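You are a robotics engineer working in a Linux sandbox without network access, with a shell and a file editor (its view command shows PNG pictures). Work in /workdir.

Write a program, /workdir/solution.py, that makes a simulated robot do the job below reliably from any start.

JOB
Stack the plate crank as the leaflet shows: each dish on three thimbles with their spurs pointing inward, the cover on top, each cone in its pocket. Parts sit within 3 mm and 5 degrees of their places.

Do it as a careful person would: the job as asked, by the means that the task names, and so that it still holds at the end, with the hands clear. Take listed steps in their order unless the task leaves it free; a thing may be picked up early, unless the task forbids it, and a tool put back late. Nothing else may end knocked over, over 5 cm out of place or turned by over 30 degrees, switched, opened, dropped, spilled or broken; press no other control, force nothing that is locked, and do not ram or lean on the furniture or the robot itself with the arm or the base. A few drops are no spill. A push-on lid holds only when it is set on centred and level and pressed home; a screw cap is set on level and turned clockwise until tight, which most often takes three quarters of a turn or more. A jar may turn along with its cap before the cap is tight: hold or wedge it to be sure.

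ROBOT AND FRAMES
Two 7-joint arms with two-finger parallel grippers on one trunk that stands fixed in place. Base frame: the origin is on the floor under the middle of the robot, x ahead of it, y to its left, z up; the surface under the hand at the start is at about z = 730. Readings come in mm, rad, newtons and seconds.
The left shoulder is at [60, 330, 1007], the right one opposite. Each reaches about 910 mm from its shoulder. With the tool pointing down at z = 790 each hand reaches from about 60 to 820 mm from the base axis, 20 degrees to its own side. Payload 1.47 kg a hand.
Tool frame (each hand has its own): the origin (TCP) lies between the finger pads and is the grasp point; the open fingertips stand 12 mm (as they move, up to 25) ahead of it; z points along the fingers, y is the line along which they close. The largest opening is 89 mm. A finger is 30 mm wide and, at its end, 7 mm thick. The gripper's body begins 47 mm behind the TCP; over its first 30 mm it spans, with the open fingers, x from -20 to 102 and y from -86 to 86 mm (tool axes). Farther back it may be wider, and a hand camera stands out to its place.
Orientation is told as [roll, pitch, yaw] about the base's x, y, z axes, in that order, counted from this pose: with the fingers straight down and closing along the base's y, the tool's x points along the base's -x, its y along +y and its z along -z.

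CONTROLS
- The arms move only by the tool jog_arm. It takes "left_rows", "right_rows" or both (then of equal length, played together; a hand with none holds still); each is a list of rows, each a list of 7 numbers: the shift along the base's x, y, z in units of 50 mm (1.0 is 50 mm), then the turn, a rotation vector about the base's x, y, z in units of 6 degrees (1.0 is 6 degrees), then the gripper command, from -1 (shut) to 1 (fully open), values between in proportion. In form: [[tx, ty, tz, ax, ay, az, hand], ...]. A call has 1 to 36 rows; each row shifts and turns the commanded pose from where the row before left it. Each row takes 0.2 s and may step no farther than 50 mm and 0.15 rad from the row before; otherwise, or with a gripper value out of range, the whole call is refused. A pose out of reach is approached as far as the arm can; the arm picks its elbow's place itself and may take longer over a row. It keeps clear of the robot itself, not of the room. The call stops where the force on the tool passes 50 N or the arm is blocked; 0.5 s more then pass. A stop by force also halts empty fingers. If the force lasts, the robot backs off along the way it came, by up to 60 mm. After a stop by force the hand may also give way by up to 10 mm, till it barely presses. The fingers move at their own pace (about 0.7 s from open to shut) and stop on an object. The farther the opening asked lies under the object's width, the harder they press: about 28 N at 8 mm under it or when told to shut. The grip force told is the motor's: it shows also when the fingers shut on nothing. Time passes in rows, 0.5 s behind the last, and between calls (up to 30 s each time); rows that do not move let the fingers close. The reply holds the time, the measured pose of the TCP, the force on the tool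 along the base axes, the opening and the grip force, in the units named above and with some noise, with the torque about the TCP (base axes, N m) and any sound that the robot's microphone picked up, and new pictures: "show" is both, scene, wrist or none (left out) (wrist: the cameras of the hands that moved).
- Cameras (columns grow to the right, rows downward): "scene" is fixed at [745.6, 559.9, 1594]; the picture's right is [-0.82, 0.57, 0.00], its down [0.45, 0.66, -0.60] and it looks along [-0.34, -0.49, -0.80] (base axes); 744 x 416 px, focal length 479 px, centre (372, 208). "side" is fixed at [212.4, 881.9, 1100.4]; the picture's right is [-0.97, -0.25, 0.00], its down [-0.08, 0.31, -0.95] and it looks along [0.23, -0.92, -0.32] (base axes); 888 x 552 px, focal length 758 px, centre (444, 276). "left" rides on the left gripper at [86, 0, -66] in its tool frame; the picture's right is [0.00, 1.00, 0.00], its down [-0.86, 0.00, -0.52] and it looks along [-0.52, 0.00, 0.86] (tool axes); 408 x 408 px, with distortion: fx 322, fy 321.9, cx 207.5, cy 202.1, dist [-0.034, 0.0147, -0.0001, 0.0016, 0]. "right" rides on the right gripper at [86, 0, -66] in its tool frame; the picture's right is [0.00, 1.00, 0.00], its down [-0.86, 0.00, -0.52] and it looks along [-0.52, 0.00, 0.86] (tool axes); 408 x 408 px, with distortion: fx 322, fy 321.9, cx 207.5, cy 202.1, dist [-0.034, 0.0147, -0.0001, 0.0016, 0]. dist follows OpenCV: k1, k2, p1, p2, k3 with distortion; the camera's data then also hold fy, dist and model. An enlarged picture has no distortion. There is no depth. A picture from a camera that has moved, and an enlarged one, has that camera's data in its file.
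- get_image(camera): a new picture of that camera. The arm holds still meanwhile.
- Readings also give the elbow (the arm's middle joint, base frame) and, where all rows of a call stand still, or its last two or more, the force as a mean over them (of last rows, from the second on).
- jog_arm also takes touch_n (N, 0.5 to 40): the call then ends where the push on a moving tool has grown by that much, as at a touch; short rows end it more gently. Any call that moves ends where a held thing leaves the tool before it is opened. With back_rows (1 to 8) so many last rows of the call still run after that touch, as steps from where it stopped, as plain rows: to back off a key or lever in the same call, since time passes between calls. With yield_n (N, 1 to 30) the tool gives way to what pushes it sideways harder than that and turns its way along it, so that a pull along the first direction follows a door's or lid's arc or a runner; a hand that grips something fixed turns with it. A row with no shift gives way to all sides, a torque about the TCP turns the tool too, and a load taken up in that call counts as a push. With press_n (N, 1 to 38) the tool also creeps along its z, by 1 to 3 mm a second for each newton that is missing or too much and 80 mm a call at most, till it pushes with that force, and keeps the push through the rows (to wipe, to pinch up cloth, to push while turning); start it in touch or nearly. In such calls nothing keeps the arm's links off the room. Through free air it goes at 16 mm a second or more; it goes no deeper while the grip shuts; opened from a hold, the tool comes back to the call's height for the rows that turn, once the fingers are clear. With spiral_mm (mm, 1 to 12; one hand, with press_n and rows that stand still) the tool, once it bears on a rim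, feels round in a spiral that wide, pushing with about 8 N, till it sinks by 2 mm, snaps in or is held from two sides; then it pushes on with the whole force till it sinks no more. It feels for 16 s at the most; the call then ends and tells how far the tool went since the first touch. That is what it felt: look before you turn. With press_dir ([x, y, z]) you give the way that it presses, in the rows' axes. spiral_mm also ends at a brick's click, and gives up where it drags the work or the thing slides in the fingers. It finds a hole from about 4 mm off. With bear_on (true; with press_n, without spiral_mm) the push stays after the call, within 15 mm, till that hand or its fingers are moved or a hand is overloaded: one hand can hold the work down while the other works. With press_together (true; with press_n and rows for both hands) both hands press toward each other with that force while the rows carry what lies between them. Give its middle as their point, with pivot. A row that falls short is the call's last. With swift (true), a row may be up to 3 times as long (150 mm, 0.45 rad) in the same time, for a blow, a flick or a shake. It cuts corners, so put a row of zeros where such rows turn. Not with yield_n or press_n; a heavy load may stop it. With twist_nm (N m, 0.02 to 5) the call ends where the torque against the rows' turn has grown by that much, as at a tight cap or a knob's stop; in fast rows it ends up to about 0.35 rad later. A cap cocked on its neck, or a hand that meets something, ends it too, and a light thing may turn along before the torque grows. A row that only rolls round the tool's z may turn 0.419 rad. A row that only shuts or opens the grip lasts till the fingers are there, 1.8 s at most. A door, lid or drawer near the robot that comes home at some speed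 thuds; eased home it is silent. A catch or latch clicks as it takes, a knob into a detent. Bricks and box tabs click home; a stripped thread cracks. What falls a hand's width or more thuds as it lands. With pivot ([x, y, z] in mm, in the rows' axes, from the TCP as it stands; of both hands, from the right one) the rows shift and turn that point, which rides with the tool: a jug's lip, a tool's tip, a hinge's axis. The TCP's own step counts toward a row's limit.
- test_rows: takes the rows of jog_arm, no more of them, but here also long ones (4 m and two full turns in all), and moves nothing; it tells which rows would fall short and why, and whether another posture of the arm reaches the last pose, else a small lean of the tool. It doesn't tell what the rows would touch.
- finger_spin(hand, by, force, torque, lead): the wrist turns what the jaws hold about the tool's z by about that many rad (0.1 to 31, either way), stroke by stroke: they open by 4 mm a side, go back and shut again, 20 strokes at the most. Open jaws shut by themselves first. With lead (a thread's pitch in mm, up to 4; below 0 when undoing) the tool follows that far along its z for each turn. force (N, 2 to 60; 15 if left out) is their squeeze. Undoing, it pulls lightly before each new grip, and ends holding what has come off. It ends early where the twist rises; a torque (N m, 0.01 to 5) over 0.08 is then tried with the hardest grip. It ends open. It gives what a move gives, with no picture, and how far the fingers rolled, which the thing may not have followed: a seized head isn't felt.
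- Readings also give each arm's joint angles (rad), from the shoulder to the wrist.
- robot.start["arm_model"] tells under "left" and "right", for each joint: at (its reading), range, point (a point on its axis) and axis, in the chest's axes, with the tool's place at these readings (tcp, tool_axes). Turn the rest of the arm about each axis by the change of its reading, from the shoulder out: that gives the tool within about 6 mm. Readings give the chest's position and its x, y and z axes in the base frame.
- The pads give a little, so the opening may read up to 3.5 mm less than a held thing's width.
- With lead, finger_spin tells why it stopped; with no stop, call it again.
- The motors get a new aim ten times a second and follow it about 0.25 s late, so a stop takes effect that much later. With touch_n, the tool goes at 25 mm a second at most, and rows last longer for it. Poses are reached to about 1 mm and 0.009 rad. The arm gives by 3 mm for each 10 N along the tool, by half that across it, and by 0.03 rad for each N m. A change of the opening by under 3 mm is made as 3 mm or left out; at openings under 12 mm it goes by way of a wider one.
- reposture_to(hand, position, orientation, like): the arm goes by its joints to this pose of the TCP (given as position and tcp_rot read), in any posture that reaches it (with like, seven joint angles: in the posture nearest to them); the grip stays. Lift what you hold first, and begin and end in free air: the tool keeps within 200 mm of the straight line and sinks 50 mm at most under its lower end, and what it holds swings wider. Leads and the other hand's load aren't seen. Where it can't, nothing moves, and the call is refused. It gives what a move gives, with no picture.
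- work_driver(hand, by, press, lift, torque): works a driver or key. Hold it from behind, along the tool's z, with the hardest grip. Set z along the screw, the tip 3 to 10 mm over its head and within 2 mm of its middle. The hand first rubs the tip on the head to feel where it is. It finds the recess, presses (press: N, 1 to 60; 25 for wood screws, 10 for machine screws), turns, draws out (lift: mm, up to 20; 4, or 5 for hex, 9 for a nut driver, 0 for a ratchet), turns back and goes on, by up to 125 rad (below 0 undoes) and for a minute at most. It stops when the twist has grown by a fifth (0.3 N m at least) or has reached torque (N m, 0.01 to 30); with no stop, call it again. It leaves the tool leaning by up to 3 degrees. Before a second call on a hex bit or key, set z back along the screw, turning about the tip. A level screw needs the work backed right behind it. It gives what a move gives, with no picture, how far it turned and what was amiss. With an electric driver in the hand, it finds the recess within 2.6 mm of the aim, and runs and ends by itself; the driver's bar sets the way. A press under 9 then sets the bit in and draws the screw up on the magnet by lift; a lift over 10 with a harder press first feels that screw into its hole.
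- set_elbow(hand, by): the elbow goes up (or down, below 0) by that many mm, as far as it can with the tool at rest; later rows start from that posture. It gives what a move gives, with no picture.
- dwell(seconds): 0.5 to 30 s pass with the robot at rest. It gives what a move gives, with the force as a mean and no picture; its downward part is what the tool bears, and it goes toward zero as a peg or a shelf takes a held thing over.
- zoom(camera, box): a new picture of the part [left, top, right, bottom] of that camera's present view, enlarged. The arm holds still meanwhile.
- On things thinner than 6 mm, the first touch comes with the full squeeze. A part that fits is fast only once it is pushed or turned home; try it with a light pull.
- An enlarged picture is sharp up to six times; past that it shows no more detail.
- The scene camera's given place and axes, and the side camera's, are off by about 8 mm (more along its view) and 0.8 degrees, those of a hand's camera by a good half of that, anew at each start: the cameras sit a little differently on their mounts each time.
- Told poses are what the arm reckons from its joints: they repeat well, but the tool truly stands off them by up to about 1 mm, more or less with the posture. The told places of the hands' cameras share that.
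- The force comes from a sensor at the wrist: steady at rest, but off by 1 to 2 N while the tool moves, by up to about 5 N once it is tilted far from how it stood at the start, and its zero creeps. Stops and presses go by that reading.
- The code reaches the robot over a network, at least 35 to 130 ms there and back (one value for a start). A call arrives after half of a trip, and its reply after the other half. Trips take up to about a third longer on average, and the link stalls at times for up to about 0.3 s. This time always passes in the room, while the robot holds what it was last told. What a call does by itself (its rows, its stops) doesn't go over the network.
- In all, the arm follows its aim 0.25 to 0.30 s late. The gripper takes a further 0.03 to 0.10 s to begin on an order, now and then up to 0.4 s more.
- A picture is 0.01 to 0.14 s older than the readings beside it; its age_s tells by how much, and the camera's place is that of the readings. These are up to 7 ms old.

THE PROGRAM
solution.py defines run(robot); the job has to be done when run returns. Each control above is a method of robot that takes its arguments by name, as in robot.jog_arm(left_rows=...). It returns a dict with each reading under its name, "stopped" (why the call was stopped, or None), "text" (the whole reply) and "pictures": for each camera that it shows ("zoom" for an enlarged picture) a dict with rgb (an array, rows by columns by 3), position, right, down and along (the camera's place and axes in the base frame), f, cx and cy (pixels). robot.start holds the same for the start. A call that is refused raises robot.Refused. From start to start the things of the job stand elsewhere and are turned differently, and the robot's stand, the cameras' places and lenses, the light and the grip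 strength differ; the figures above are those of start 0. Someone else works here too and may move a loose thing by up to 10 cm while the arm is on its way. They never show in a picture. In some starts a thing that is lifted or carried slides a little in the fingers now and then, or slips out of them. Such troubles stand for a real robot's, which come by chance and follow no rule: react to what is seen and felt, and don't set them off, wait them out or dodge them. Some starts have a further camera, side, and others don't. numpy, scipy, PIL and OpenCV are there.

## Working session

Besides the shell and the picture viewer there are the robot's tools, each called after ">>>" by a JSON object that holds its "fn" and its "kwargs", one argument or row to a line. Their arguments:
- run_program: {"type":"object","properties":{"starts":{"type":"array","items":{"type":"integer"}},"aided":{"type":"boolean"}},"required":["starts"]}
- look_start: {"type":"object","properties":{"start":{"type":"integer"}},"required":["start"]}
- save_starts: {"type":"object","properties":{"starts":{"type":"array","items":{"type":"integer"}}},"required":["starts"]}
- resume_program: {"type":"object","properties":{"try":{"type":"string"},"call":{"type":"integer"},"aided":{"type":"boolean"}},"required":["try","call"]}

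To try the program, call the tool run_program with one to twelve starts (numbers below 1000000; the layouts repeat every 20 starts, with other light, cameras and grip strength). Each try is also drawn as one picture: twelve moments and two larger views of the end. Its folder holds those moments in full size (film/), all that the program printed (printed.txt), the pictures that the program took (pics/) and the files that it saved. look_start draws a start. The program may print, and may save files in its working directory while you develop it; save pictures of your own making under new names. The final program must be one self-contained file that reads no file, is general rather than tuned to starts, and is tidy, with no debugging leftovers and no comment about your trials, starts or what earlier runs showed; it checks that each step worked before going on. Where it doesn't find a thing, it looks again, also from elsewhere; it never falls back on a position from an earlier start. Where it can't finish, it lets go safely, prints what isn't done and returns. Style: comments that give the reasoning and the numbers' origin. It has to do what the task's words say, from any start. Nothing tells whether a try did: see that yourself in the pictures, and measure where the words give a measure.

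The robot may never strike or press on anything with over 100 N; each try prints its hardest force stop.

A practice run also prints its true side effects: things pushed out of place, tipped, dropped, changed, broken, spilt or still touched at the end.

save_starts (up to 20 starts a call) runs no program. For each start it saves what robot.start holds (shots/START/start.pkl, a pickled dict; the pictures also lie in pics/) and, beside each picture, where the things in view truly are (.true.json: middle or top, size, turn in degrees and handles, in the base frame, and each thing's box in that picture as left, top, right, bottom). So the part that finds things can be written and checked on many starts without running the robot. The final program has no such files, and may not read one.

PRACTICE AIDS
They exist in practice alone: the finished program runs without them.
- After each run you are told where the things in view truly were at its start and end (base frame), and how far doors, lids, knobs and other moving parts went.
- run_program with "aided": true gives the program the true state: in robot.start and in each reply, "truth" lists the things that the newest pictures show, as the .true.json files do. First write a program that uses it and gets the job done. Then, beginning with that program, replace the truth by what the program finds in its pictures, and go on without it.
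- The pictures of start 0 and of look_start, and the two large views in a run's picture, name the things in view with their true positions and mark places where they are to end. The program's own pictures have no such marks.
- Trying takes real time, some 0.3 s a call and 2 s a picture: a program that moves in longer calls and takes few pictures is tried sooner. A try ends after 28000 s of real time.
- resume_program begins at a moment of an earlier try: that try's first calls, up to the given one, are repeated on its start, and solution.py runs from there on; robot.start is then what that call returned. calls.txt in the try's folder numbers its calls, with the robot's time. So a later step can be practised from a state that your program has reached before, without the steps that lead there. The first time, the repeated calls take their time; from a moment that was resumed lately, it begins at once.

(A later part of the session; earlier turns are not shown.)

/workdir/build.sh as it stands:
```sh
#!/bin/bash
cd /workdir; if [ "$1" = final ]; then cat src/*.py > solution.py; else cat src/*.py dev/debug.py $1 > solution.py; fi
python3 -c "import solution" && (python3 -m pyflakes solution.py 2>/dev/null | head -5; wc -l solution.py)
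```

```bash
cd /workdir && cat src/70_job.py | sed -n 330,605p
```

```text
            self.attempt = thing.pose @ grasp.tool
            self.sight(thing, grasp)
            tool = thing.pose @ grasp.tool
            # The plan holds if the part is about where it was thought to be; else it's made anew.
            if (alike(move.start, thing.pose, doubt(5, 5, 6, 10))
                    and crowding(self.bench, tool, grasp.opening, thing, 3) < np.inf):
                break
        else:
            raise Trouble(f"the {thing} doesn't show the same way twice")
        self.attempt, upright = tool, thing.rest is UPRIGHT
        if not upright:
            self.travel(lifted(tool, HOVER), grasp.opening)
        hand.move(lifted(tool, HOVER - 8))      # across first, while the tips are clear of the part
        # A fallen part lies so low that the tips should all but touch the ground.
        if hand.feel(tool if upright else lifted(tool, -1), 5, 3) and hand.pose[2, 3] > tool[2, 3] + 2:
            raise Trouble(f'the fingers met something {hand.pose[2, 3] - tool[2, 3]:.0f} mm above the {thing}')
        hand.fingers(0)
        self.width, self.sag = grasp.width, SAG[thing.kind]
        if not self.gripping():
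            width = hand.opening
            hand.fingers(grasp.opening)
            raise Trouble(f'the jaws closed to {width:.0f} mm on the {thing}')
        self.bench.loose.remove(thing)
        self.held = thing.at(inv(hand.pose) @ thing.pose)
        self.held.pose[1, 3] = inv(grasp.tool)[1, 3]        # the jaws centre what they grip
        self.attempt = None                     # a part that slips out now is no fault of the grasp
        hand.move(lifted(hand.pose, 25))
        self.attempt = move.goal @ grasp.tool
        return move.goal, direct

    def gripping(self):
        """The pads give, so the opening may read up to 3.5 mm under the part's width."""
        return -4.5 < self.hand.opening - self.width < 3

    def confirm_grip(self):
        if not self.gripping():
            raise Trouble(f'the {self.held} left the fingers')

    def measure_held(self, view):
        """Where the part sits in the fingers now: it may have shifted in them since it was taken."""
        tool = view.tool
        thing = self.held.at(tool @ self.held.pose)
        # The pads fix it best across them. A cone's flat side fixes its yaw, and a dish's doesn't show.
        spin = {'dish': 0.01, 'cone': 0.6}.get(thing.kind, 4)
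        spread = np.r_[1.5, 0.8, 1, np.radians([0.7, 2, spin])]
        share = best_fit(thing, [thing.pose], [view], spread, (), 3, tool[:3, :3])
        strayed = norm(step_between(self.held.pose, inv(tool) @ thing.pose)[:5] / spread[:5]) > 2.5

        def unlikeliness(at):
            """A part slides out of the pads more readily than across them or round in them."""
            step = step_between(inv(tool) @ thing.pose, inv(tool) @ at)
            return 0.012 * norm(step[:2]) + 0.003 * abs(step[2]) + 0.012 * np.degrees(norm(step[3:]))

        # A slide keeps to the plane of the pads, and turns the part about their middle, 15 mm past
        # the TCP. The farther it would be, the clearer it has to show; but no more than a plain fit
        # that has itself strayed by 2.5 times its spread.
        slid = thing.at(thing.pose)
        guesses = [tool @ pose((x, 0, z + 15), about('y', angle)) @ pose((0, 0, -15)) @ self.held.pose
                   for x, z, angle in itertools.product((0, -6, 6), (0, 4, 8), (0, -12, 12))]
        gain = best_fit(slid, guesses, [view], spread * (3, 1, 4, 1, 4, 2), (), 5, tool[:3, :3], unlikeliness) - share
        if gain > 0.03 * (not strayed):
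            thing.pose = slid.pose
            share = best_fit(thing, [thing.pose], [view], spread, (), 2, tool[:3, :3])
        if share < FAIR:
            raise Trouble(f"the {thing} doesn't show properly in the fingers")
        self.held.pose = inv(tool) @ thing.pose
        return thing

    def aim(self, goal):
        """From above the goal, measures part and stack in one view; returns the goal and the tool's pose."""
        hand = self.hand
        place = inv(self.bench.base.pose) @ goal
        tool = goal @ inv(self.held.pose)
        for _ in range(4):
            above = lifted(tool, HOVER)
            if apart(above, hand.pose) < 25:
                hand.move(above)
            else:
                self.travel(above)
            view = hand.look(np.vstack([moved(hand.pose, self.held.corners), self.held.at(goal).corners]), 22)
            thing = self.measure_held(view)
            goal = self.measure_stack([view], [thing])[0].pose @ place
            before, tool = tool, goal @ inv(self.held.pose)
            on_bench = self.bench.base.pose @ place @ inv(self.held.pose)
            if crowding(self.bench, on_bench, self.width + 8, None, 1.5) == np.inf:
                raise Trouble(f'the {thing} has shifted too far in the fingers')
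            # A small correction is made on the way down; after a larger one it's worth a new look.
            if alike(before, tool, doubt(4, 4, 4, 6)):
                return goal, tool
        raise Trouble(f'the {self.held} keeps shifting in the fingers')

    def ease_in(self, tool, unloaded):
        """Works the held part home if it has caught on a peg's taper or a pocket's chamfer.

        The slope pushes it toward the middle with about half the downward force. The hand follows
        that push in steps of the fit's play, 0.7 mm, so the light base isn't dragged along.
        """
        hand, shift = self.hand, np.zeros(3)
        for _ in range(6):
            if not (2 < hand.pose[2, 3] - tool[2, 3] < TRAVEL_IN[self.held.kind] + 1.5 and self.gripping()):
                return
            hand.press_down(5, shift)
            push = (hand.force - unloaded) * (1, 1, 0)
            shift = 0.7 * push / max(norm(push), 1.0)

    def put(self, goal):
        """Lowers the held part till it is felt to rest at the right height, and lets go."""
        hand, kind = self.hand, self.held.kind
        for _ in range(3):
            seat, tool = self.aim(goal)
            hand.fingers(0)                     # for a fresh reading: time has passed over the picture
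            self.confirm_grip()
            unloaded = hand.force
            if hand.feel(lifted(tool, TRAVEL_IN[kind] + 6), 6, 5):
                raise Trouble(f'the {self.held} met something above its place')
            # A dish is held by one side and would tip on its spurs, so it stops just above them. The
            # others are pushed home lightly, aiming low by the arm's error and what it gives.
            touched = hand.feel(lifted(tool, 0.2 if kind == 'dish' else -2.5), 3, 1.5)
            if touched and kind != 'dish':
                self.ease_in(tool, unloaded)
            self.confirm_grip()
            # Over half way in, a part that only rubs drops home once the fingers open.
            proud = touched * (hand.pose[2, 3] - tool[2, 3])
            if proud < 3:
                return self.let_go(seat)
            print(f'The {self.held} stopped {proud:.1f} mm above its seat; aiming again.')
        raise Trouble(f"the {self.held} won't go home")

    def set_down(self, stop):
        """Lets the held part go just above the board: a push could squeeze a cone's spire out of the pads."""
        tool = stop @ inv(self.held.pose)
        self.bench.bad_spots.append(stop[:3, 3])        # until it has worked
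        self.travel(lifted(tool, HOVER + self.sag))
        if self.hand.feel(lifted(tool, 8 + self.sag), 6, 5):
            raise Trouble(f'the {self.held} met something above the board')
        self.hand.feel(lifted(tool, 1.8), 3, 2)
        self.confirm_grip()
        self.bench.bad_spots.pop()
        self.let_go(stop)

    def let_go(self, at):
        """Opens by only 5 mm a side, to spare the neighbours. The part is loose until it's been checked."""
        thing, self.held = self.held.at(at), None
        self.bench.loose.append(thing)
        self.hand.fingers(self.width + 10)
        self.hand.move(lifted(self.hand.pose, HOVER), exact=False)
        return thing

    def check(self, thing, place):
        """Looks whether the part has stayed in its place.

        Of the 3 mm and 5 degrees allowed, 0.9 mm and 2 degrees are kept back for the error of measuring.
        """
        views = [self.hand.look(thing.corners, 25)]
        stack = self.measure_stack(views, [thing])
        shift, turn = misfit(thing, stack[0].pose @ place, views, stack, [0])
        if shift == np.inf:
            raise Trouble(f"the {thing} doesn't show in its place")
        if shift > 2.1 or turn > 3:
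            raise Trouble(f'the {thing} sits {shift:.1f} mm and {turn:.1f} degrees off its place')

    def do_step(self, step):
        """Takes a part to its place, or to a spot from which it can be taken there."""
        bench = self.bench
        goals = [(0, bench.base.pose @ step.pose @ flat(yaw=yaw)) for yaw in ALIKE_IN_PLACE.get(step.kind, [0])]
        goal, direct = self.take(self.candidates(step), goals)
        if not direct:
            return self.set_down(goal)
        place = inv(bench.base.pose) @ goal
        thing = self.put(goal)
        self.check(thing, place)
        bench.loose.remove(thing)
        bench.stacked[step] = thing.at(bench.base.pose @ place)

    # ---- Putting things right ----

    def empty_hand(self):
        """What the hand still holds is set down on the board; what it has lost is looked for."""
        hand, held = self.hand, self.held
        if not held:
            return
        hand.fingers(0)
        if hand.opening < 2:                    # thinner than any part
            self.held = None
            hand.fingers(self.width + 10)
            self.look_round(hand.pose[:3, 3])
            return
        if not self.gripping():
            # It has slid till the jaws caught its peg or spire, which ends 45 mm above the grip.
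            self.width, self.sag = hand.opening + 1, 45.0

        def awkwardness(stop):
            """By preference near by and upright; a tight spot is still better than none."""
            tool = stop @ inv(held.pose)
            cost = hand.strain(tool) + apart(tool, hand.pose) / 200 + 3 * (tilt_of(stop) > 45)
            return cost if cost == np.inf else cost + min(20, crowding(self.bench, tool, self.width + 10, None))

        spots = self.bench.free_spots(held, hand.pose[:3, 3])[:6]
        if not spots:
            raise Trouble(f'the board has no room for the {held}')
        self.set_down(min((spot @ flat(yaw=yaw) @ rest for spot in spots for yaw in range(0, 360, 30)
                           for rest in RESTS[held.kind]), key=awkwardness))

    def review(self):
        """Looks the stack over; a part that has been knocked has to be set anew, and so has all above it.

        The views are from the rack's side, where the stack doesn't hide the cones.
        """
        bench = self.bench
        views = self.views_round(moved(bench.base.pose, (60, 0, 0)))
        motion = self.measure_stack(views, bench.loose)[0].pose @ inv(bench.base.pose)

        def knocked(thing):
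            if thing.kind == 'cone':            # its pocket holds it true, or not at all
                return not rightly_coloured(thing, views)
            yaws = range(0, 360, 15) if thing.kind == 'thimble' else [0]
            shift, turn = misfit(thing.at(thing.pose), motion @ thing.pose, views, bench.standing(thing), yaws)
            # Wider limits than at the check, lest a part that passed it fail now by chance.
            return shift > 2.6 or turn > 4

        undone = [step for step, thing in bench.stacked.items() if bench.uncovered(thing) and knocked(thing)]
        lowest = min((step.pose[2, 3] for step in undone if step.kind != 'cone'), default=np.inf)
        for step in [step for step in bench.stacked if step in undone or step.pose[2, 3] > lowest]:
            print(f'The {step} has to be set anew.')
            bench.loose.append(bench.stacked.pop(step))
        bench.take_stock(views, area_round(bench.base.middle))

    def stack_up(self):
        """Does the steps in their order. After each mishap, and at the end, it looks the stack over.

        A round is one move of a part. Twenty do the job; the others are spare.
        """
        doubtful, failures = False, 0
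        for _ in range(80):
            self.attempt, done = None, len(self.bench.stacked)
            try:
                self.empty_hand()
                if doubtful or not self.to_do:
                    self.review()
                strays = self.bench.strays()
                doubtful = bool(strays)         # they may hide something
                if strays:
                    self.set_down(self.take(strays, [])[0])
                elif self.to_do:
                    self.do_step(self.to_do[0])
                else:
                    return
            except Trouble as trouble:
                print(f'Trying again: {trouble}.')
                doubtful, failures = True, failures + 1
                if self.attempt is not None:
                    self.shunned.append(self.attempt)
            if len(self.bench.stacked) > done:
                failures, self.shunned = 0, []
            if failures == 12:
                break
        raise Stuck('too many tries have failed')

    def withdraw(self):
        """Sets down what is still held, trying other spots if need be, and takes the hand away."""
        for action in [self.empty_hand] * 4 + [self.park]:
            try:
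                action()
            except Trouble as trouble:
                print(f'While clearing the hands: {trouble}.')


def run(robot):
    job = Job(robot)
    try:
        job.survey()
        job.stack_up()
        print('The crank is stacked.')
    except Exception as reason:         # whatever the cause, tell what is left and clear the hands
        print(f'Stopping: {reason}. Not done:', ', '.join(map(str, job.to_do)) or 'the last check')
    job.withdraw()
```

```bash
cd /workdir && cat src/50_bench.py src/60_grasps.py
```

```text
# ----------------------------------------------------------------------------------------------
# What lies where
# ----------------------------------------------------------------------------------------------

DISHES = ('blue', 'green', 'pink', 'white')     # from the bottom up, as in the leaflet's steps
CONES = ('orange', 'yellow', 'purple')          # from left to right, seen from the rack's side
WORK_AREA = (170, 820), (-700, 560)             # the part of the table that the hands can reach
BEHIND_BOARD = (500, 1050), (-450, 350)         # from the board's middle to the wall
SMALL = ('thimble', 'cone')                     # the parts that can fall over

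# How to search for each kind: the cell's size (mm), the yaws to try, how many the kit has, their
# colours, and the share of matched edges above which a find is sure. That share lies between what
# clutter gives and what the part does; it is lowest for a cone, which its colour gives away.
Search = collections.namedtuple('Search', 'cell yaws count colours share')
SEARCHES = {'dish': Search(2.5, [0], 4, DISHES, 0.4),
            'cover': Search(2.5, range(0, 120, 5), 1, (), 0.3),
            'cone': Search(1.5, range(0, 360, 15), 3, CONES, 0.15),
            'thimble': Search(1.5, range(0, 360, 15), 12, (), 0.27)}


def area_round(point):
    """As far as a part is moved by someone else, or rolls after a fall, plus its own half width."""
    return [(middle - 150, middle + 150) for middle in point[:2]]


def colour_of(thing, views):
    """The nearest of the colours that this kind comes in, or None if it looks like none of them."""
    patch = moved(thing.pose, ring(25, 5) if thing.kind == 'dish' else ring(3, 15))     # its floor, or its core
    tints = np.vstack([view.tint(patch[None])[0][view.shows(patch)] for view in views])
    if not len(tints):
        return None
    off = {colour: off_colour(np.median(tints, axis=0), colour) for colour in SEARCHES[thing.kind].colours}
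    return min(off, key=off.get) if min(off.values()) < 1.5 else None


def rightly_coloured(thing, views):
    """Edges alone can mislead: an empty pocket has much the same ones as a cone's foot."""
    return not thing.colour or colour_of(thing, views) == thing.colour


def find_one(kind, views, area, yaws, level, reach):
    """The best match for a large thing that lies level, and the share of its edges that are matched.

    Any such thing shows well over 500 mm of edge; a match with less is scaled down.
    """
    found = []
    for at in Plan(views, *area, 4.0).search(kind, UPRIGHT, yaws, 3, level):
        thing = Thing(kind, at)
        share, length = fit([thing], views, doubt(reach, 0.05, 0.02, 3), reach=reach)
        found.append((share * min(1, length / 500), thing))
    return max(found, key=lambda pair: pair[0], default=(0, None))


class Bench:
    """The things on the table."""

    def __init__(self):
        self.table = Thing('table', flat(z=TABLE_Z))
        self.board = self.leaflet = self.base = None
        self.stacked = {}               # for each step that is done, its part
        self.loose = []
        self.mirages = []               # parts that seemed to show from afar, but not from close by
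        self.bad_spots = []             # where a part couldn't be set down

    @property
    def stack(self):
        return [self.base, *self.stacked.values()]

    def standing(self, but=None):
        """All that stands on the table and the board, and may hide a part."""
        return [t for t in (self.leaflet, *self.stack, *self.loose) if t is not None and t is not but]

    def move_stack(self, base_pose):
        """The base is now known to be here, and all that is on it has gone along."""
        motion = base_pose @ inv(self.base.pose)
        for thing in self.stack + [t for t in self.loose if t.raised]:
            thing.pose = motion @ thing.pose

    def inside_board(self, points, far=0.0, right=0.0):
        """How far within the board's outline, widened on these two sides, the points lie."""
        local = (points[..., :2] - self.board.pose[:2, 3]) @ self.board.pose[:2, :2]
        half = self.board.shape.half[:2]
        return np.minimum(half + (far, 0) - local, half + (0, right) + local).min(-1)

    def level(self, points):
        """No part is under 12 mm wide, so one whose middle is this near to the board stands on it."""
        return np.where(self.inside_board(points) > -5, BOARD_Z, TABLE_Z)

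    def settle(self, thing):
        """Lays a part level where it has to be so; returns how well its pose is then known."""
        yaw = 0.01 if thing.kind == 'dish' else 8       # half the search's step; a dish's yaw doesn't show
        spot, within = thing.spot, self.inside_board(thing.corners)
        if thing.raised:
            return doubt(2, 1, 2, yaw)
        overhangs = within.min() < -15 and within.max() > 0
        if tilt_of(spot) > 4 or overhangs and not (thing.kind in SMALL and thing.rest is UPRIGHT):
            return doubt(3, 3, 4, yaw)      # it leans on something, or may tip over the board's edge
        thing.pose = flat(*spot[:2, 3], self.level(spot[:3, 3]), yaw_of(spot)) @ thing.rest
        return doubt(3, 0.7, 0.3, yaw)

    def gaps(self, shape, at, but=None):
        """How far a body in this pose is from each thing."""
        things = [t for t in (self.table, self.board, *self.standing(but)) if t is not None]
        return np.array([gap_between(shape, at, t.shape, t.pose) for t in things])

    def ground(self, plan, on_floors):
        """For each cell of the plan, the height on which a part would rest there; nan where none can."""
        # The table ends 45 mm before the board and 70 mm left of it, and goes on along the other sides.
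        heights = np.where(self.inside_board(plan.grid, 115, 115) > -35, self.level(plan.grid), np.nan)
        for thing in filter(None, [self.leaflet] + [t for t in self.standing() if t.kind in FLOORS]):
            outline = np.rint((thing.corners[:, :2] - plan.grid[0, 0]) / plan.cell).astype(np.int32)
            floor = thing.pose[2, 3] + FLOORS.get(thing.kind, np.nan) if on_floors else np.nan
            cv2.fillConvexPoly(heights, cv2.convexHull(outline), floor)
        return heights

    def take_stock(self, views, area, fallen=True, leniency=1.0):
        """Finds the loose parts in this area afresh; the large ones first, as they rule out the rest.

        With a `leniency` under 1 it also lists doubtful finds, which a close look will settle.
        """
        (x0, x1), (y0, y1) = area
        former = [t for t in self.loose if x0 < t.pose[0, 3] < x1 and y0 < t.pose[1, 3] < y1]
        self.loose = [t for t in self.loose if t not in former]
        plans = {}
        for kind, how in SEARCHES.items():
            known = [t for t in self.standing() if t.kind == kind and (t.sure or t.colour)]
            missing, colours = how.count - len(known), set(how.colours) - {t.colour for t in known}
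            if missing <= 0:
                continue
            if how.cell not in plans:
                plans[how.cell] = Plan(views, (x0 - 50, x1 + 50), (y0 - 50, y1 + 50), how.cell)
            plan = plans[how.cell]
            ground = self.ground(plan, fallen)
            if kind == 'cone':
                ground[~plan.tinted(BOARD_Z + 8, colours)] = np.nan
            # Twice as many poses as parts, and some more, since clutter may outdo a part in the rough search.
            count = 2 * missing + 8
            hunches = [Thing(kind, at) for rest in (RESTS[kind] if fallen else [UPRIGHT])
                       for at in plan.search(kind, rest, how.yaws, count, ground)]
            if fallen:
                hunches += self.propped(kind, colours, plan, count, ground) + [t for t in former if t.kind == kind]
            found = [(self.weigh(thing, views), thing) for thing in hunches if not self.overlaps(thing)]
            for share, thing in sorted(found, key=lambda pair: -pair[0]):
                thing.colour, thing.sure = colour_of(thing, views) if how.colours else None, share > how.share
                if (missing and share > leniency * how.share and not self.overlaps(thing)
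                        and (thing.colour in colours or not how.colours)):
                    self.loose.append(thing)
                    colours.discard(thing.colour)
                    missing -= 1

    def propped(self, kind, colours, plan, count, ground):
        """Hunches for a part that is more or less upright on top of others, at any height up to the stack's.

        Each is fitted from level and from six slants of 17 degrees, about what a thimble under
        one side of a dish gives, and what a thimble that is cocked on its peg has.
        """
        top = max(t.corners[:, 2].max() for t in self.stack)
        heights = [np.where(np.isnan(ground), np.nan, z) for z in np.arange(BOARD_Z + 8, top + 8, 8)]
        things = [Thing(kind, at) for at in plan.search(kind, UPRIGHT, SEARCHES[kind].yaws, count, *heights)]
        things = [t for t in things if not colours or colour_of(t, plan.views) in colours]
        slants = [np.eye(3)] + [turn_by(about('z', a) @ (0.3, 0, 0)) for a in range(0, 360, 60)]
        for thing in things:
            guesses = [pose(thing.middle, slant) @ pose(-thing.middle) @ thing.pose for slant in slants]
            best_fit(thing, guesses, plan.views, doubt(4, 6, 8, 6), self.near(thing), 8)
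        # Nothing hangs in mid air: past the table and the board, the gaps are those to other things.
        return [t for t in things if t.raised and self.gaps(t.shape, t.pose)[2:].min() < 3]

    def near(self, thing):
        """The things that may hide it from above."""
        return [t for t in self.standing() if apart(t.pose, thing.pose) < 150]

    def weigh(self, thing, views):
        """Fits a roughly found part; returns how well it matches, marked down for each mirage there."""
        rest, near = thing.rest, self.near(thing)
        fit([thing], views, self.settle(thing), near, 2.5 * SEARCHES[thing.kind].cell)
        doubted = sum(t.rest is rest and norm(t.middle - thing.middle) < 12 for t in self.mirages)
        return evenly_matched(thing, views, near) * 0.6 ** doubted

    def overlaps(self, thing):
        """Whether it would be inside another thing, by more than a rough find is off.

        A part that is found twice has its edges on the other's faces rather than inside them, so
        their axes are compared as well, at half height; two real parts are 12 mm apart at least.
        """
        core = thing.shape.middle * UP
        return any(gap_between(thing.shape, thing.pose, t.shape, t.pose) < -2.5
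                   or t.kind == thing.kind and norm(moved(t.pose, core) - moved(thing.pose, core)) < 12
                   for t in self.standing(thing))

    def uncovered(self, thing):
        """Whether nothing stands above its axis, nor above where a thimble has its spur."""
        points, eye = moved(thing.pose, [(0, 0, SPUR_TOP), (20, 0, SPUR_TOP)]), thing.middle + 1000 * UP
        return not any(t.shape.hides(moved(inv(t.pose), points), moved(inv(t.pose), eye)).any()
                       for t in self.standing(thing))

    def strays(self):
        """The loose parts that lie on the stack or on each other, from the top down."""
        return sorted((t for t in self.loose if t.raised), key=lambda t: -t.spot[2, 3])

    def free_spots(self, thing, near):
        """Level poses on the board, 70 mm apart, where a hand has room round this part; the nearest first."""
        spots = moved(self.board.pose, [(x, y, 0) for x in range(-125, 126, 25) for y in range(-400, 401, 25)])
        spots = spots[self.inside_board(spots) > thing.shape.half[:2].max() + 10]
        # 50 mm round the part suit any grasp and 10 mm a few. By the stack, the wrist needs room too.
        room = np.min([norm(spots[:, None, :2] - t.corners[::3, :2], axis=2).min(1) - 45 * (t is self.base)
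                       for t in self.standing(thing)], axis=0) - thing.shape.half[:2].max()
        room[norm(spots[:, :2] - self.base.middle[:2], axis=1) < 150] = -100
        chosen = []
        for k in np.argsort(norm(spots[:, :2] - near[:2], axis=1) + 10 * np.maximum(0, 50 - room)):
            if room[k] > 10 and all(norm((spots[k] - other)[:2]) > 70 for other in chosen + self.bad_spots):
                chosen.append(spots[k])
        return [flat(x, y, BOARD_Z) for x, y, _ in chosen]


# ----------------------------------------------------------------------------------------------
# Choosing a grasp that suits both the place where a part lies and the place where it goes
# ----------------------------------------------------------------------------------------------

# Costs only rank the options: 1 is a slight drawback, and 3 one that is worth a detour.
# tool: the tool's pose in the part's frame; width: what the jaws then hold; opening: before that.
Grasp = collections.namedtuple('Grasp', 'cost tool width opening')
Move = collections.namedtuple('Move', 'cost hand grasp start goal')


def grasps(point, azimuth, width, play, floor, top, leans, slides=(0,), cost=0.0):
    """Level jaws on an upright line through `point`, with the camera toward `azimuth`.

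    The jaws come down `play` mm clear of each side. The fingers reach down to the height `floor`
    and the gripped faces end at `top`; they have to hold at least 4 mm. The hand may lean about
    the jaws' line, and the part may sit `slide` mm off the middle of the 31 mm pads.
    """
    for lean, slide in itertools.product(leans, slides):
        turn = about('z', azimuth + 180) @ DOWN @ about('y', lean)
        height = floor + 15.5 * abs(turn[2, 0]) + slide * turn[2, 0]
        if top - height >= 4:
            lost = (height - floor) / (top - floor)
            tool = pose((*point, height) - turn @ (slide, 0, fingertips(0)), turn)
            yield Grasp(cost + 3 * lost + abs(slide) / 20, tool, width, width + 2 * play)


def placing_grasps():
    """Grasps that hold a part in a well-known pose and leave it free to go into its place."""
    table = collections.defaultdict(list)
    # A thimble: the tips stay 3 mm above the spur. With the spur about 60 degrees to one side, the
    # camera sees both it and the peg below; from 90 degrees on, a finger hides it.
    for azimuth in range(-75, 76, 15):
        table['thimble'] += grasps((0, 0), azimuth, 22, 7, SPUR_TOP + 3, 29, (0, -15, 15, -30, 30),
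                                   cost=((abs(azimuth) - 60) / 50) ** 2)
    # A dish is wider than the jaws open, so they pinch its wall. The flat inner pad meets it with
    # its edges, 37 mm from the middle, and the outer one at 45 mm. The tips stay 3 mm over its floor.
    for azimuth in (-90, 90):
        table['dish'] += grasps((41, 0), azimuth, 8, 8, 7.5, 16.5, (0, -10, 10))
    # The cover: by its knob, with the tips 3 mm above its arms.
    for azimuth in range(0, 360, 15):
        table['cover'] += grasps((0, 0), azimuth, 25.5, 7, 10.5, 25, (0, -15, 15))
    # A cone: by its foot, with the tips 2 mm above the rack. One pad lies on a slanted side, which
    # settles at 16 degrees, and the other on the far corner; or both lie on the parallel sides.
    leans, slides = (0, -8, 8, -15, 15, -22, 22, -30, 30), (0, -5, 5, -9, 9)
    for half_turn in (0, 180):
        for side in (-1, 1):
            table['cone'] += grasps((4.9, -side), half_turn + 16.1 * side, 21, 5, 7.5, 15.5, leans, slides)
        table['cone'] += grasps((0, 0), half_turn + 90, 16, 5, 7.5, 15.5, leans, slides)
    return table


def makeshift_grasps():
    """Grasps that only serve to bring a part to a spot where a placing grasp gets at it."""
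    table = collections.defaultdict(list)
    # A cone whose foot is hemmed in: by its spire, one pad on a face and one on the far edge.
    for (point, azimuth), half_turn in itertools.product((((-1, 0), 90), ((1, -2), 31), ((1, 2), -31)), (0, 180)):
        table['cone'] += grasps(point, azimuth + half_turn, 9.5, 8, 19, 57, (0, -15, 15, -30, 30), cost=2.0)
    # A fallen part: across its axis, with the tips 2 mm above the ground and clear of the spur or
    # the foot. A hand that leans toward the part's top can stand it up by leaning the other way;
    # with the camera underneath it can lean 35 degrees at most. In a tight spot: end to end.
    # Each way (azimuth, lean) has its own height on the part, at which the pads' middle crosses it.
    ways = (0, 0), (180, 0), (0, -28), (0, -35), (180, 55), (180, 62)
    for kind, width, heights in (('thimble', 22, (28, 28, 21, 18, 13, 12)), ('cone', 9.5, (34, 34, 32, 31, 27, 25))):
        for rest in RESTS[kind][1:]:
            own = [grasp for (azimuth, lean), height in zip(ways, heights)
                   for grasp in grasps(moved(rest, (0, 0, height))[:2], azimuth, width, 7, 2, 40, [lean])]
            own += [grasp for azimuth in (-90, 90)
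                    for grasp in grasps((0, 0), azimuth, 2 * SHAPES[kind].half[2], 6, 2, 40, [0], (0, -9, 9), 2.0)]
            table[kind] += [grasp._replace(tool=inv(rest) @ grasp.tool) for grasp in own]
    return table


PLACING, MAKESHIFT = placing_grasps(), makeshift_grasps()
# Turns about its own axis that leave a part as it is: where it lies, and in its place. A dish's
# grip (its +x side) has to come down between two columns, which stand at 60, 180 and 300 degrees.
ALIKE = {'dish': range(0, 360, 15)}
ALIKE_IN_PLACE = {'dish': (0, 120, 240), 'cover': (0, 120, 240)}


def crowding(bench, tool, opening, but, room=4.0):
    """How tight it is for a hand that comes straight down to this pose; infinite if it can't.

    The `room` needed covers a part's measured place (2 mm), the arm (1 mm) and the hand's model.
    From 14 mm on, more room is no better.
    """
    if bench.inside_board(moved(tool, WRIST)) < -170:       # the wall is 300 mm behind the board
        return np.inf
    shape = hand_shape(round(opening))
    # Heights are known better than outlines, so 3 mm less room will do underneath.
    gaps = bench.gaps(shape, lifted(tool, 3), but)
    for height in (20, 45, 80):
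        if gaps.min() >= room:
            gaps = np.minimum(gaps, bench.gaps(shape, lifted(tool, height), but))
    return np.sum((np.maximum(0, 14 - gaps) / 6) ** 2) if gaps.min() >= room else np.inf


def choose_move(bench, hands, thing, offered, goals, shunned, reaches):
    """The easiest way to take a part to one of the goals with one of the offered grasps, or None.

    `hands` and `goals` pair each with a cost of its own; `shunned` are tool poses that have failed,
    and none is tried a third time. `reaches`, if given, has the last word on whether a hand can
    follow a list of poses.
    """
    starts = [thing.pose @ flat(yaw=yaw) for yaw in ALIKE.get(thing.kind, [0])]
    options = []
    for (cost, hand), grasp in itertools.product(hands, offered):
        # The jaws' line has to be within 24 degrees of level, or one finger meets the ground first.
        takes, puts = ([(extra + hand.strain(at @ grasp.tool), at) for extra, at in end
                        if abs((at @ grasp.tool)[2, 1]) < 0.4] for end in ([(0, at) for at in starts], goals))
        options += [Move(cost + grasp.cost + a + b, hand, grasp, start, goal)
                    for (a, start), (b, goal) in itertools.product(takes, puts) if a + b < np.inf]
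    options.sort(key=lambda move: move.cost)
    known, out_of_reach = {}, collections.defaultdict(set)

    def tightness(move, at):
        """The further cost of one end of a move."""
        key = id(at), id(move.grasp)
        if key in out_of_reach[move.hand]:
            return np.inf
        if key not in known:
            tool = at @ move.grasp.tool
            repeats = sum(alike(tool, bad, doubt(12, 12, 10, 20)) for bad in shunned)
            known[key] = crowding(bench, tool, move.grasp.opening, thing) + 3 * repeats if repeats < 2 else np.inf
        # Where an arm has fallen short, the like poses will mostly be out of its reach as well.
        return known[key] + 0.3 * len(out_of_reach[move.hand])

    for _ in range(20):
        # The room round the hand is slow to work out, so only for options that may still win.
        best, least = None, np.inf
        for move in options:
            cost = move.cost
            if cost >= least:
                break
            cost += tightness(move, move.start)
            if cost < least and cost + tightness(move, move.goal) < least:
                best, least = move, cost + tightness(move, move.goal)
        if best is None:
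            return None
        take, put = best.start @ best.grasp.tool, best.goal @ best.grasp.tool
        way = [lifted(take, 100), take, lifted(take, 100), lifted(put, 60), put]
        if not reaches or reaches(best.hand, way):
            return best._replace(cost=least)
        end = best.goal if reaches(best.hand, way[:2]) else best.start
        out_of_reach[best.hand].add((id(end), id(best.grasp)))
    return None
```

```bash
cd /workdir && ./build.sh && cat dev/debug.py && ls runs/040_start116 runs/041_start118 runs/042_start121 | head -40; cat runs/040_start116/printed.txt | tail; cat runs/041_start118/printed.txt | tail; cat runs/042_start121/printed.txt | tail
```

```text
1941 solution.py

# ======== development hooks ========
import pickle, sys, time, builtins
_ARMS=[]; _LOG=[]; _VIEWS=[]; _T=[0.0]; _TRUTH=[None]; _N=[0]; _OUT=[]
def _d(*a): _OUT.append(f'[{_N[0]} {_T[0]:.0f}s] '+' '.join(str(x) for x in a))
_print=print
def print(*a): _print(f'[{_N[0]}]',*a); _d('!!',*a)
def _ps(T): return f'({T[0,3]:.1f},{T[1,3]:.1f},{T[2,3]:.1f}) y{yaw_of(T):.1f} t{tilt_of(T):.1f}'
def _st(s): return f'd({s[0]:.1f},{s[1]:.1f},{s[2]:.1f}|'+','.join(f'{a:.1f}' for a in np.degrees(s[3:]))+')'
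class _Robot:
    def __init__(s,r): s._r=r; s.start=r.start; s.Refused=r.Refused
    def __getattr__(s,n):
        f=getattr(s._r,n)
        def g(**k):
            r=f(**k); _N[0]+=1; _T[0]=r.get('time_s',_T[0])
            if r.get('truth'): _TRUTH[0]=r['truth']
            if 'right_elbow' in r: _ARMS.append([_N[0],n=='set_elbow']+[x for h in('left','right') for x in [*r[h+'_position'],*r[h+'_elbow'],*np.degrees(r[h+'_joint angles'])]])
            if r.get('stopped') and 'spiral_mm' not in k and ('touch_n' not in k or 'touch' not in r['stopped']): _d('STOP',r['stopped'],[(r[h+'_position'],r[h+'_opening']) for h in('left','right') if h+'_rows' in k])
            if 'spiral_mm' in k: _d('SPIRAL',r['text'][r['text'].find('right_elbow'):].replace('\n',' ')[35:400])
            for key in r:
                if 'sound' in key or 'heard' in key: _d('SOUND',key,r[key])
                if 'fall short' in key: _d('short',str(r[key])[:170])
            return r
        return g
def _wrap(cls,name,after):
    f=getattr(cls,name) if cls else globals()[name]
    def g(*a,**k):
        t=time.process_time(); r=f(*a,**k); after(r,time.process_time()-t,*a,**k); return r
    setattr(cls,name,g) if cls else globals().__setitem__(name,g)
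def _look(v,t,h,*a,**k):
    v.n=len(_VIEWS); _VIEWS.append(dict(call=_N[0],f=v.f,centre=v.centre,told_tool=v.told_tool,opening=h.opening,side=h.side,mount=h.mount,told_mount=h.told_mount,offset=h.offset,cast=h.cast,truth=_TRUTH[0]))
_wrap(Hand,'look',_look)
def _bf(r,t,thing,starts,views,spread,others,*a,**k):
    who=sys._getframe(2).f_code.co_name; _d(' ',who,f'v{views[0].n}',thing,f'q{r:.2f}',_ps(thing.pose),_st(np.kron(np.eye(2),(a[1] if len(a)>1 else np.eye(3)).T)@step_between(starts[0],thing.pose)),f'n{len(starts)}')
    _LOG.append((who,views[0].n,r,[(thing.kind,thing.pose)],[(o.kind,o.pose) for o in others],starts[0]))
_wrap(None,'best_fit',_bf)
_fit=fit
def fit(things,views,spread,others=(),*a,**k):
    p=things[0].pose; r=_fit(things,views,spread,others,*a,**k); who=sys._getframe(1).f_code.co_name
    if who in('measure_stack','calibrate','<genexpr>','find_one','weigh'):
        if who in('measure_stack','calibrate') or who=='find_one' and r[0]>.45: _d(' ',who,f'v{views[0].n}',things[0],f'q{r[0]:.2f} L{r[1]:.0f}',_ps(things[0].pose),_st(step_between(p,things[0].pose)))
        if who=='measure_stack': _LOG.append((who,views[0].n,r[0],[(o.kind,o.pose) for o in things],[(o.kind,o.pose) for o in others],p))
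    return r
_wrap(Hand,'feel',lambda r,t,h,goal,n,s,**k:_d('  feel',r,_st(step_between(goal,h.pose)),h.force,h.opening))
_wrap(Hand,'fingers',lambda r,t,h,o:_d('  fingers',o,h.opening,h.force))
def _plan(m,t,job,thing,goals,placing,chk=True):
    if not chk: return
    if m: _d('plan',thing,_ps(thing.pose),m.hand.side,f'cost {m.cost:.1f} to {_ps(m.goal)} L{np.degrees(norm(yaw_and_lean(m.start@m.grasp.tool)[1])):.0f}/{np.degrees(norm(yaw_and_lean(m.goal@m.grasp.tool)[1])):.0f} w{m.grasp.width} az{wrap(yaw_and_lean(m.grasp.tool)[0]-180):.0f} lean{np.degrees(np.arcsin(m.grasp.tool[2,0])):.0f} at{m.grasp.tool[:3,3].round()} tw {m.hand.twist(m.start@m.grasp.tool):.0f}/{m.hand.twist(m.goal@m.grasp.tool):.0f} {t:.1f}s')
    else: _d('plan',thing,_ps(thing.pose),'NONE',f'{t:.1f}s')
_wrap(Job,'plan',_plan)
_wrap(Bench,'take_stock',lambda r,t,b,*a,**k:_d('stock',f'{t:.0f}s',', '.join(f'{x} {x.pose[:3,3].round()}'+(f' t{tilt_of(x.pose):.0f}' if tilt_of(x.pose)>2 else '') for x in b.loose)))
_JOB=[]
_wrap(Job,'__init__',lambda r,t,j,*a:_JOB.append(j))
_run=run
def run(robot):
    try: _run(_Robot(robot))
    finally:
        j=_JOB[0]; open('debug.txt','w').write('\n'.join(_OUT)+'\n')
        pickle.dump(dict(arms=_ARMS,log=_LOG,views=_VIEWS,things=[(t.kind,t.colour,t.pose) for t in [j.bench.board]+j.bench.standing() if t]),open('debug.pkl','wb'))
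_wrap(Hand,'press_down',lambda r,t,h,n,s:_d('  press',s.round(1),h.pose[:3,3].round(1),h.force,h.opening))
def _ease(r,t,j,tool,u):
    _d('  eased',j.held,_st(step_between(tool,j.hand.pose)))
_wrap(Job,'ease_in',_ease)
runs/040_start116:
calls.txt
film
film.png
pics
printed.txt
solution.py

runs/041_start118:
calls.txt
film
film.png
printed.txt
solution.py

runs/042_start121:
calls.txt
film
film.png
printed.txt
solution.py
[347. 114. 968.] elbow [  77. -262. 1296.] [-79.  -4. 145. 119. -35.  50.  87.] None
twist -56.976560174106226 117.35004551996474
20
[343.  45. 967.] elbow [  89. -331. 1303.] [-83.   9. 147. 130. -37.  51.  62.] None
[341. -22. 968.] elbow [ 100. -404. 1293.] [-84.  23. 143. 138. -40.  56.  36.] None
[339. -90. 967.] elbow [ 103. -477. 1262.] [-86.  38. 140. 145. -43.  63.  12.] None
[ 336. -159.  968.] elbow [  95. -540. 1215.] [-90.  53. 137. 149. -45.  74. -13.] None
[ 335. -227.  968.] elbow [  77. -584. 1161.] [-94.  66. 134. 149. -47.  85. -36.] None
[ 331. -295.  968.] elbow [  52. -606. 1117.] [-100.   75.  132.  148.  -48.   96.  -58.] None
[ 331. -309.  970.] elbow [  47. -610. 1108.] [-101.   77.  132.  147.  -48.   99.  -63.] stopped in row 2 (right hand): the arm was blocked (forearm on something outside); the commanded pose is now the measured one
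[ 350.  470. 1000.] [  -0.    0. -154.] elbow [ -76.  449. 1243.] [ 30. -45. -43. 138. -29.  79.  28.] None 1100.7
[ 740. -312.  970.] [  2. -21. -98.] elbow [ 341. -283. 1092.] [  6.  64.  17.  21. -37. 102. -74.] None 1101.8
[ 740. -312.  970.] [  2. -21. -98.] elbow [ 341. -283. 1092.] [  6.  64.  17.  21. -37. 102. -74.] None 1103.0
[233. 429. 805.] [   0.    0. -120.] elbow [ -50.  194. 1248.] [-44. -45.  24. 181.  24.  44.  15.] None 349.4
[ 350. -470. 1000.] [  0.   0. 154.] elbow [ -77. -449. 1243.] [-150.   45.  137.  138.  -29.   79.   29.] None 350.6
[ 350. -470.  999.] [  0.   0. 154.] elbow [ -70. -391. 1268.] [-166.   37.  148.  139.  -19.   74.   19.] None 351.8
```

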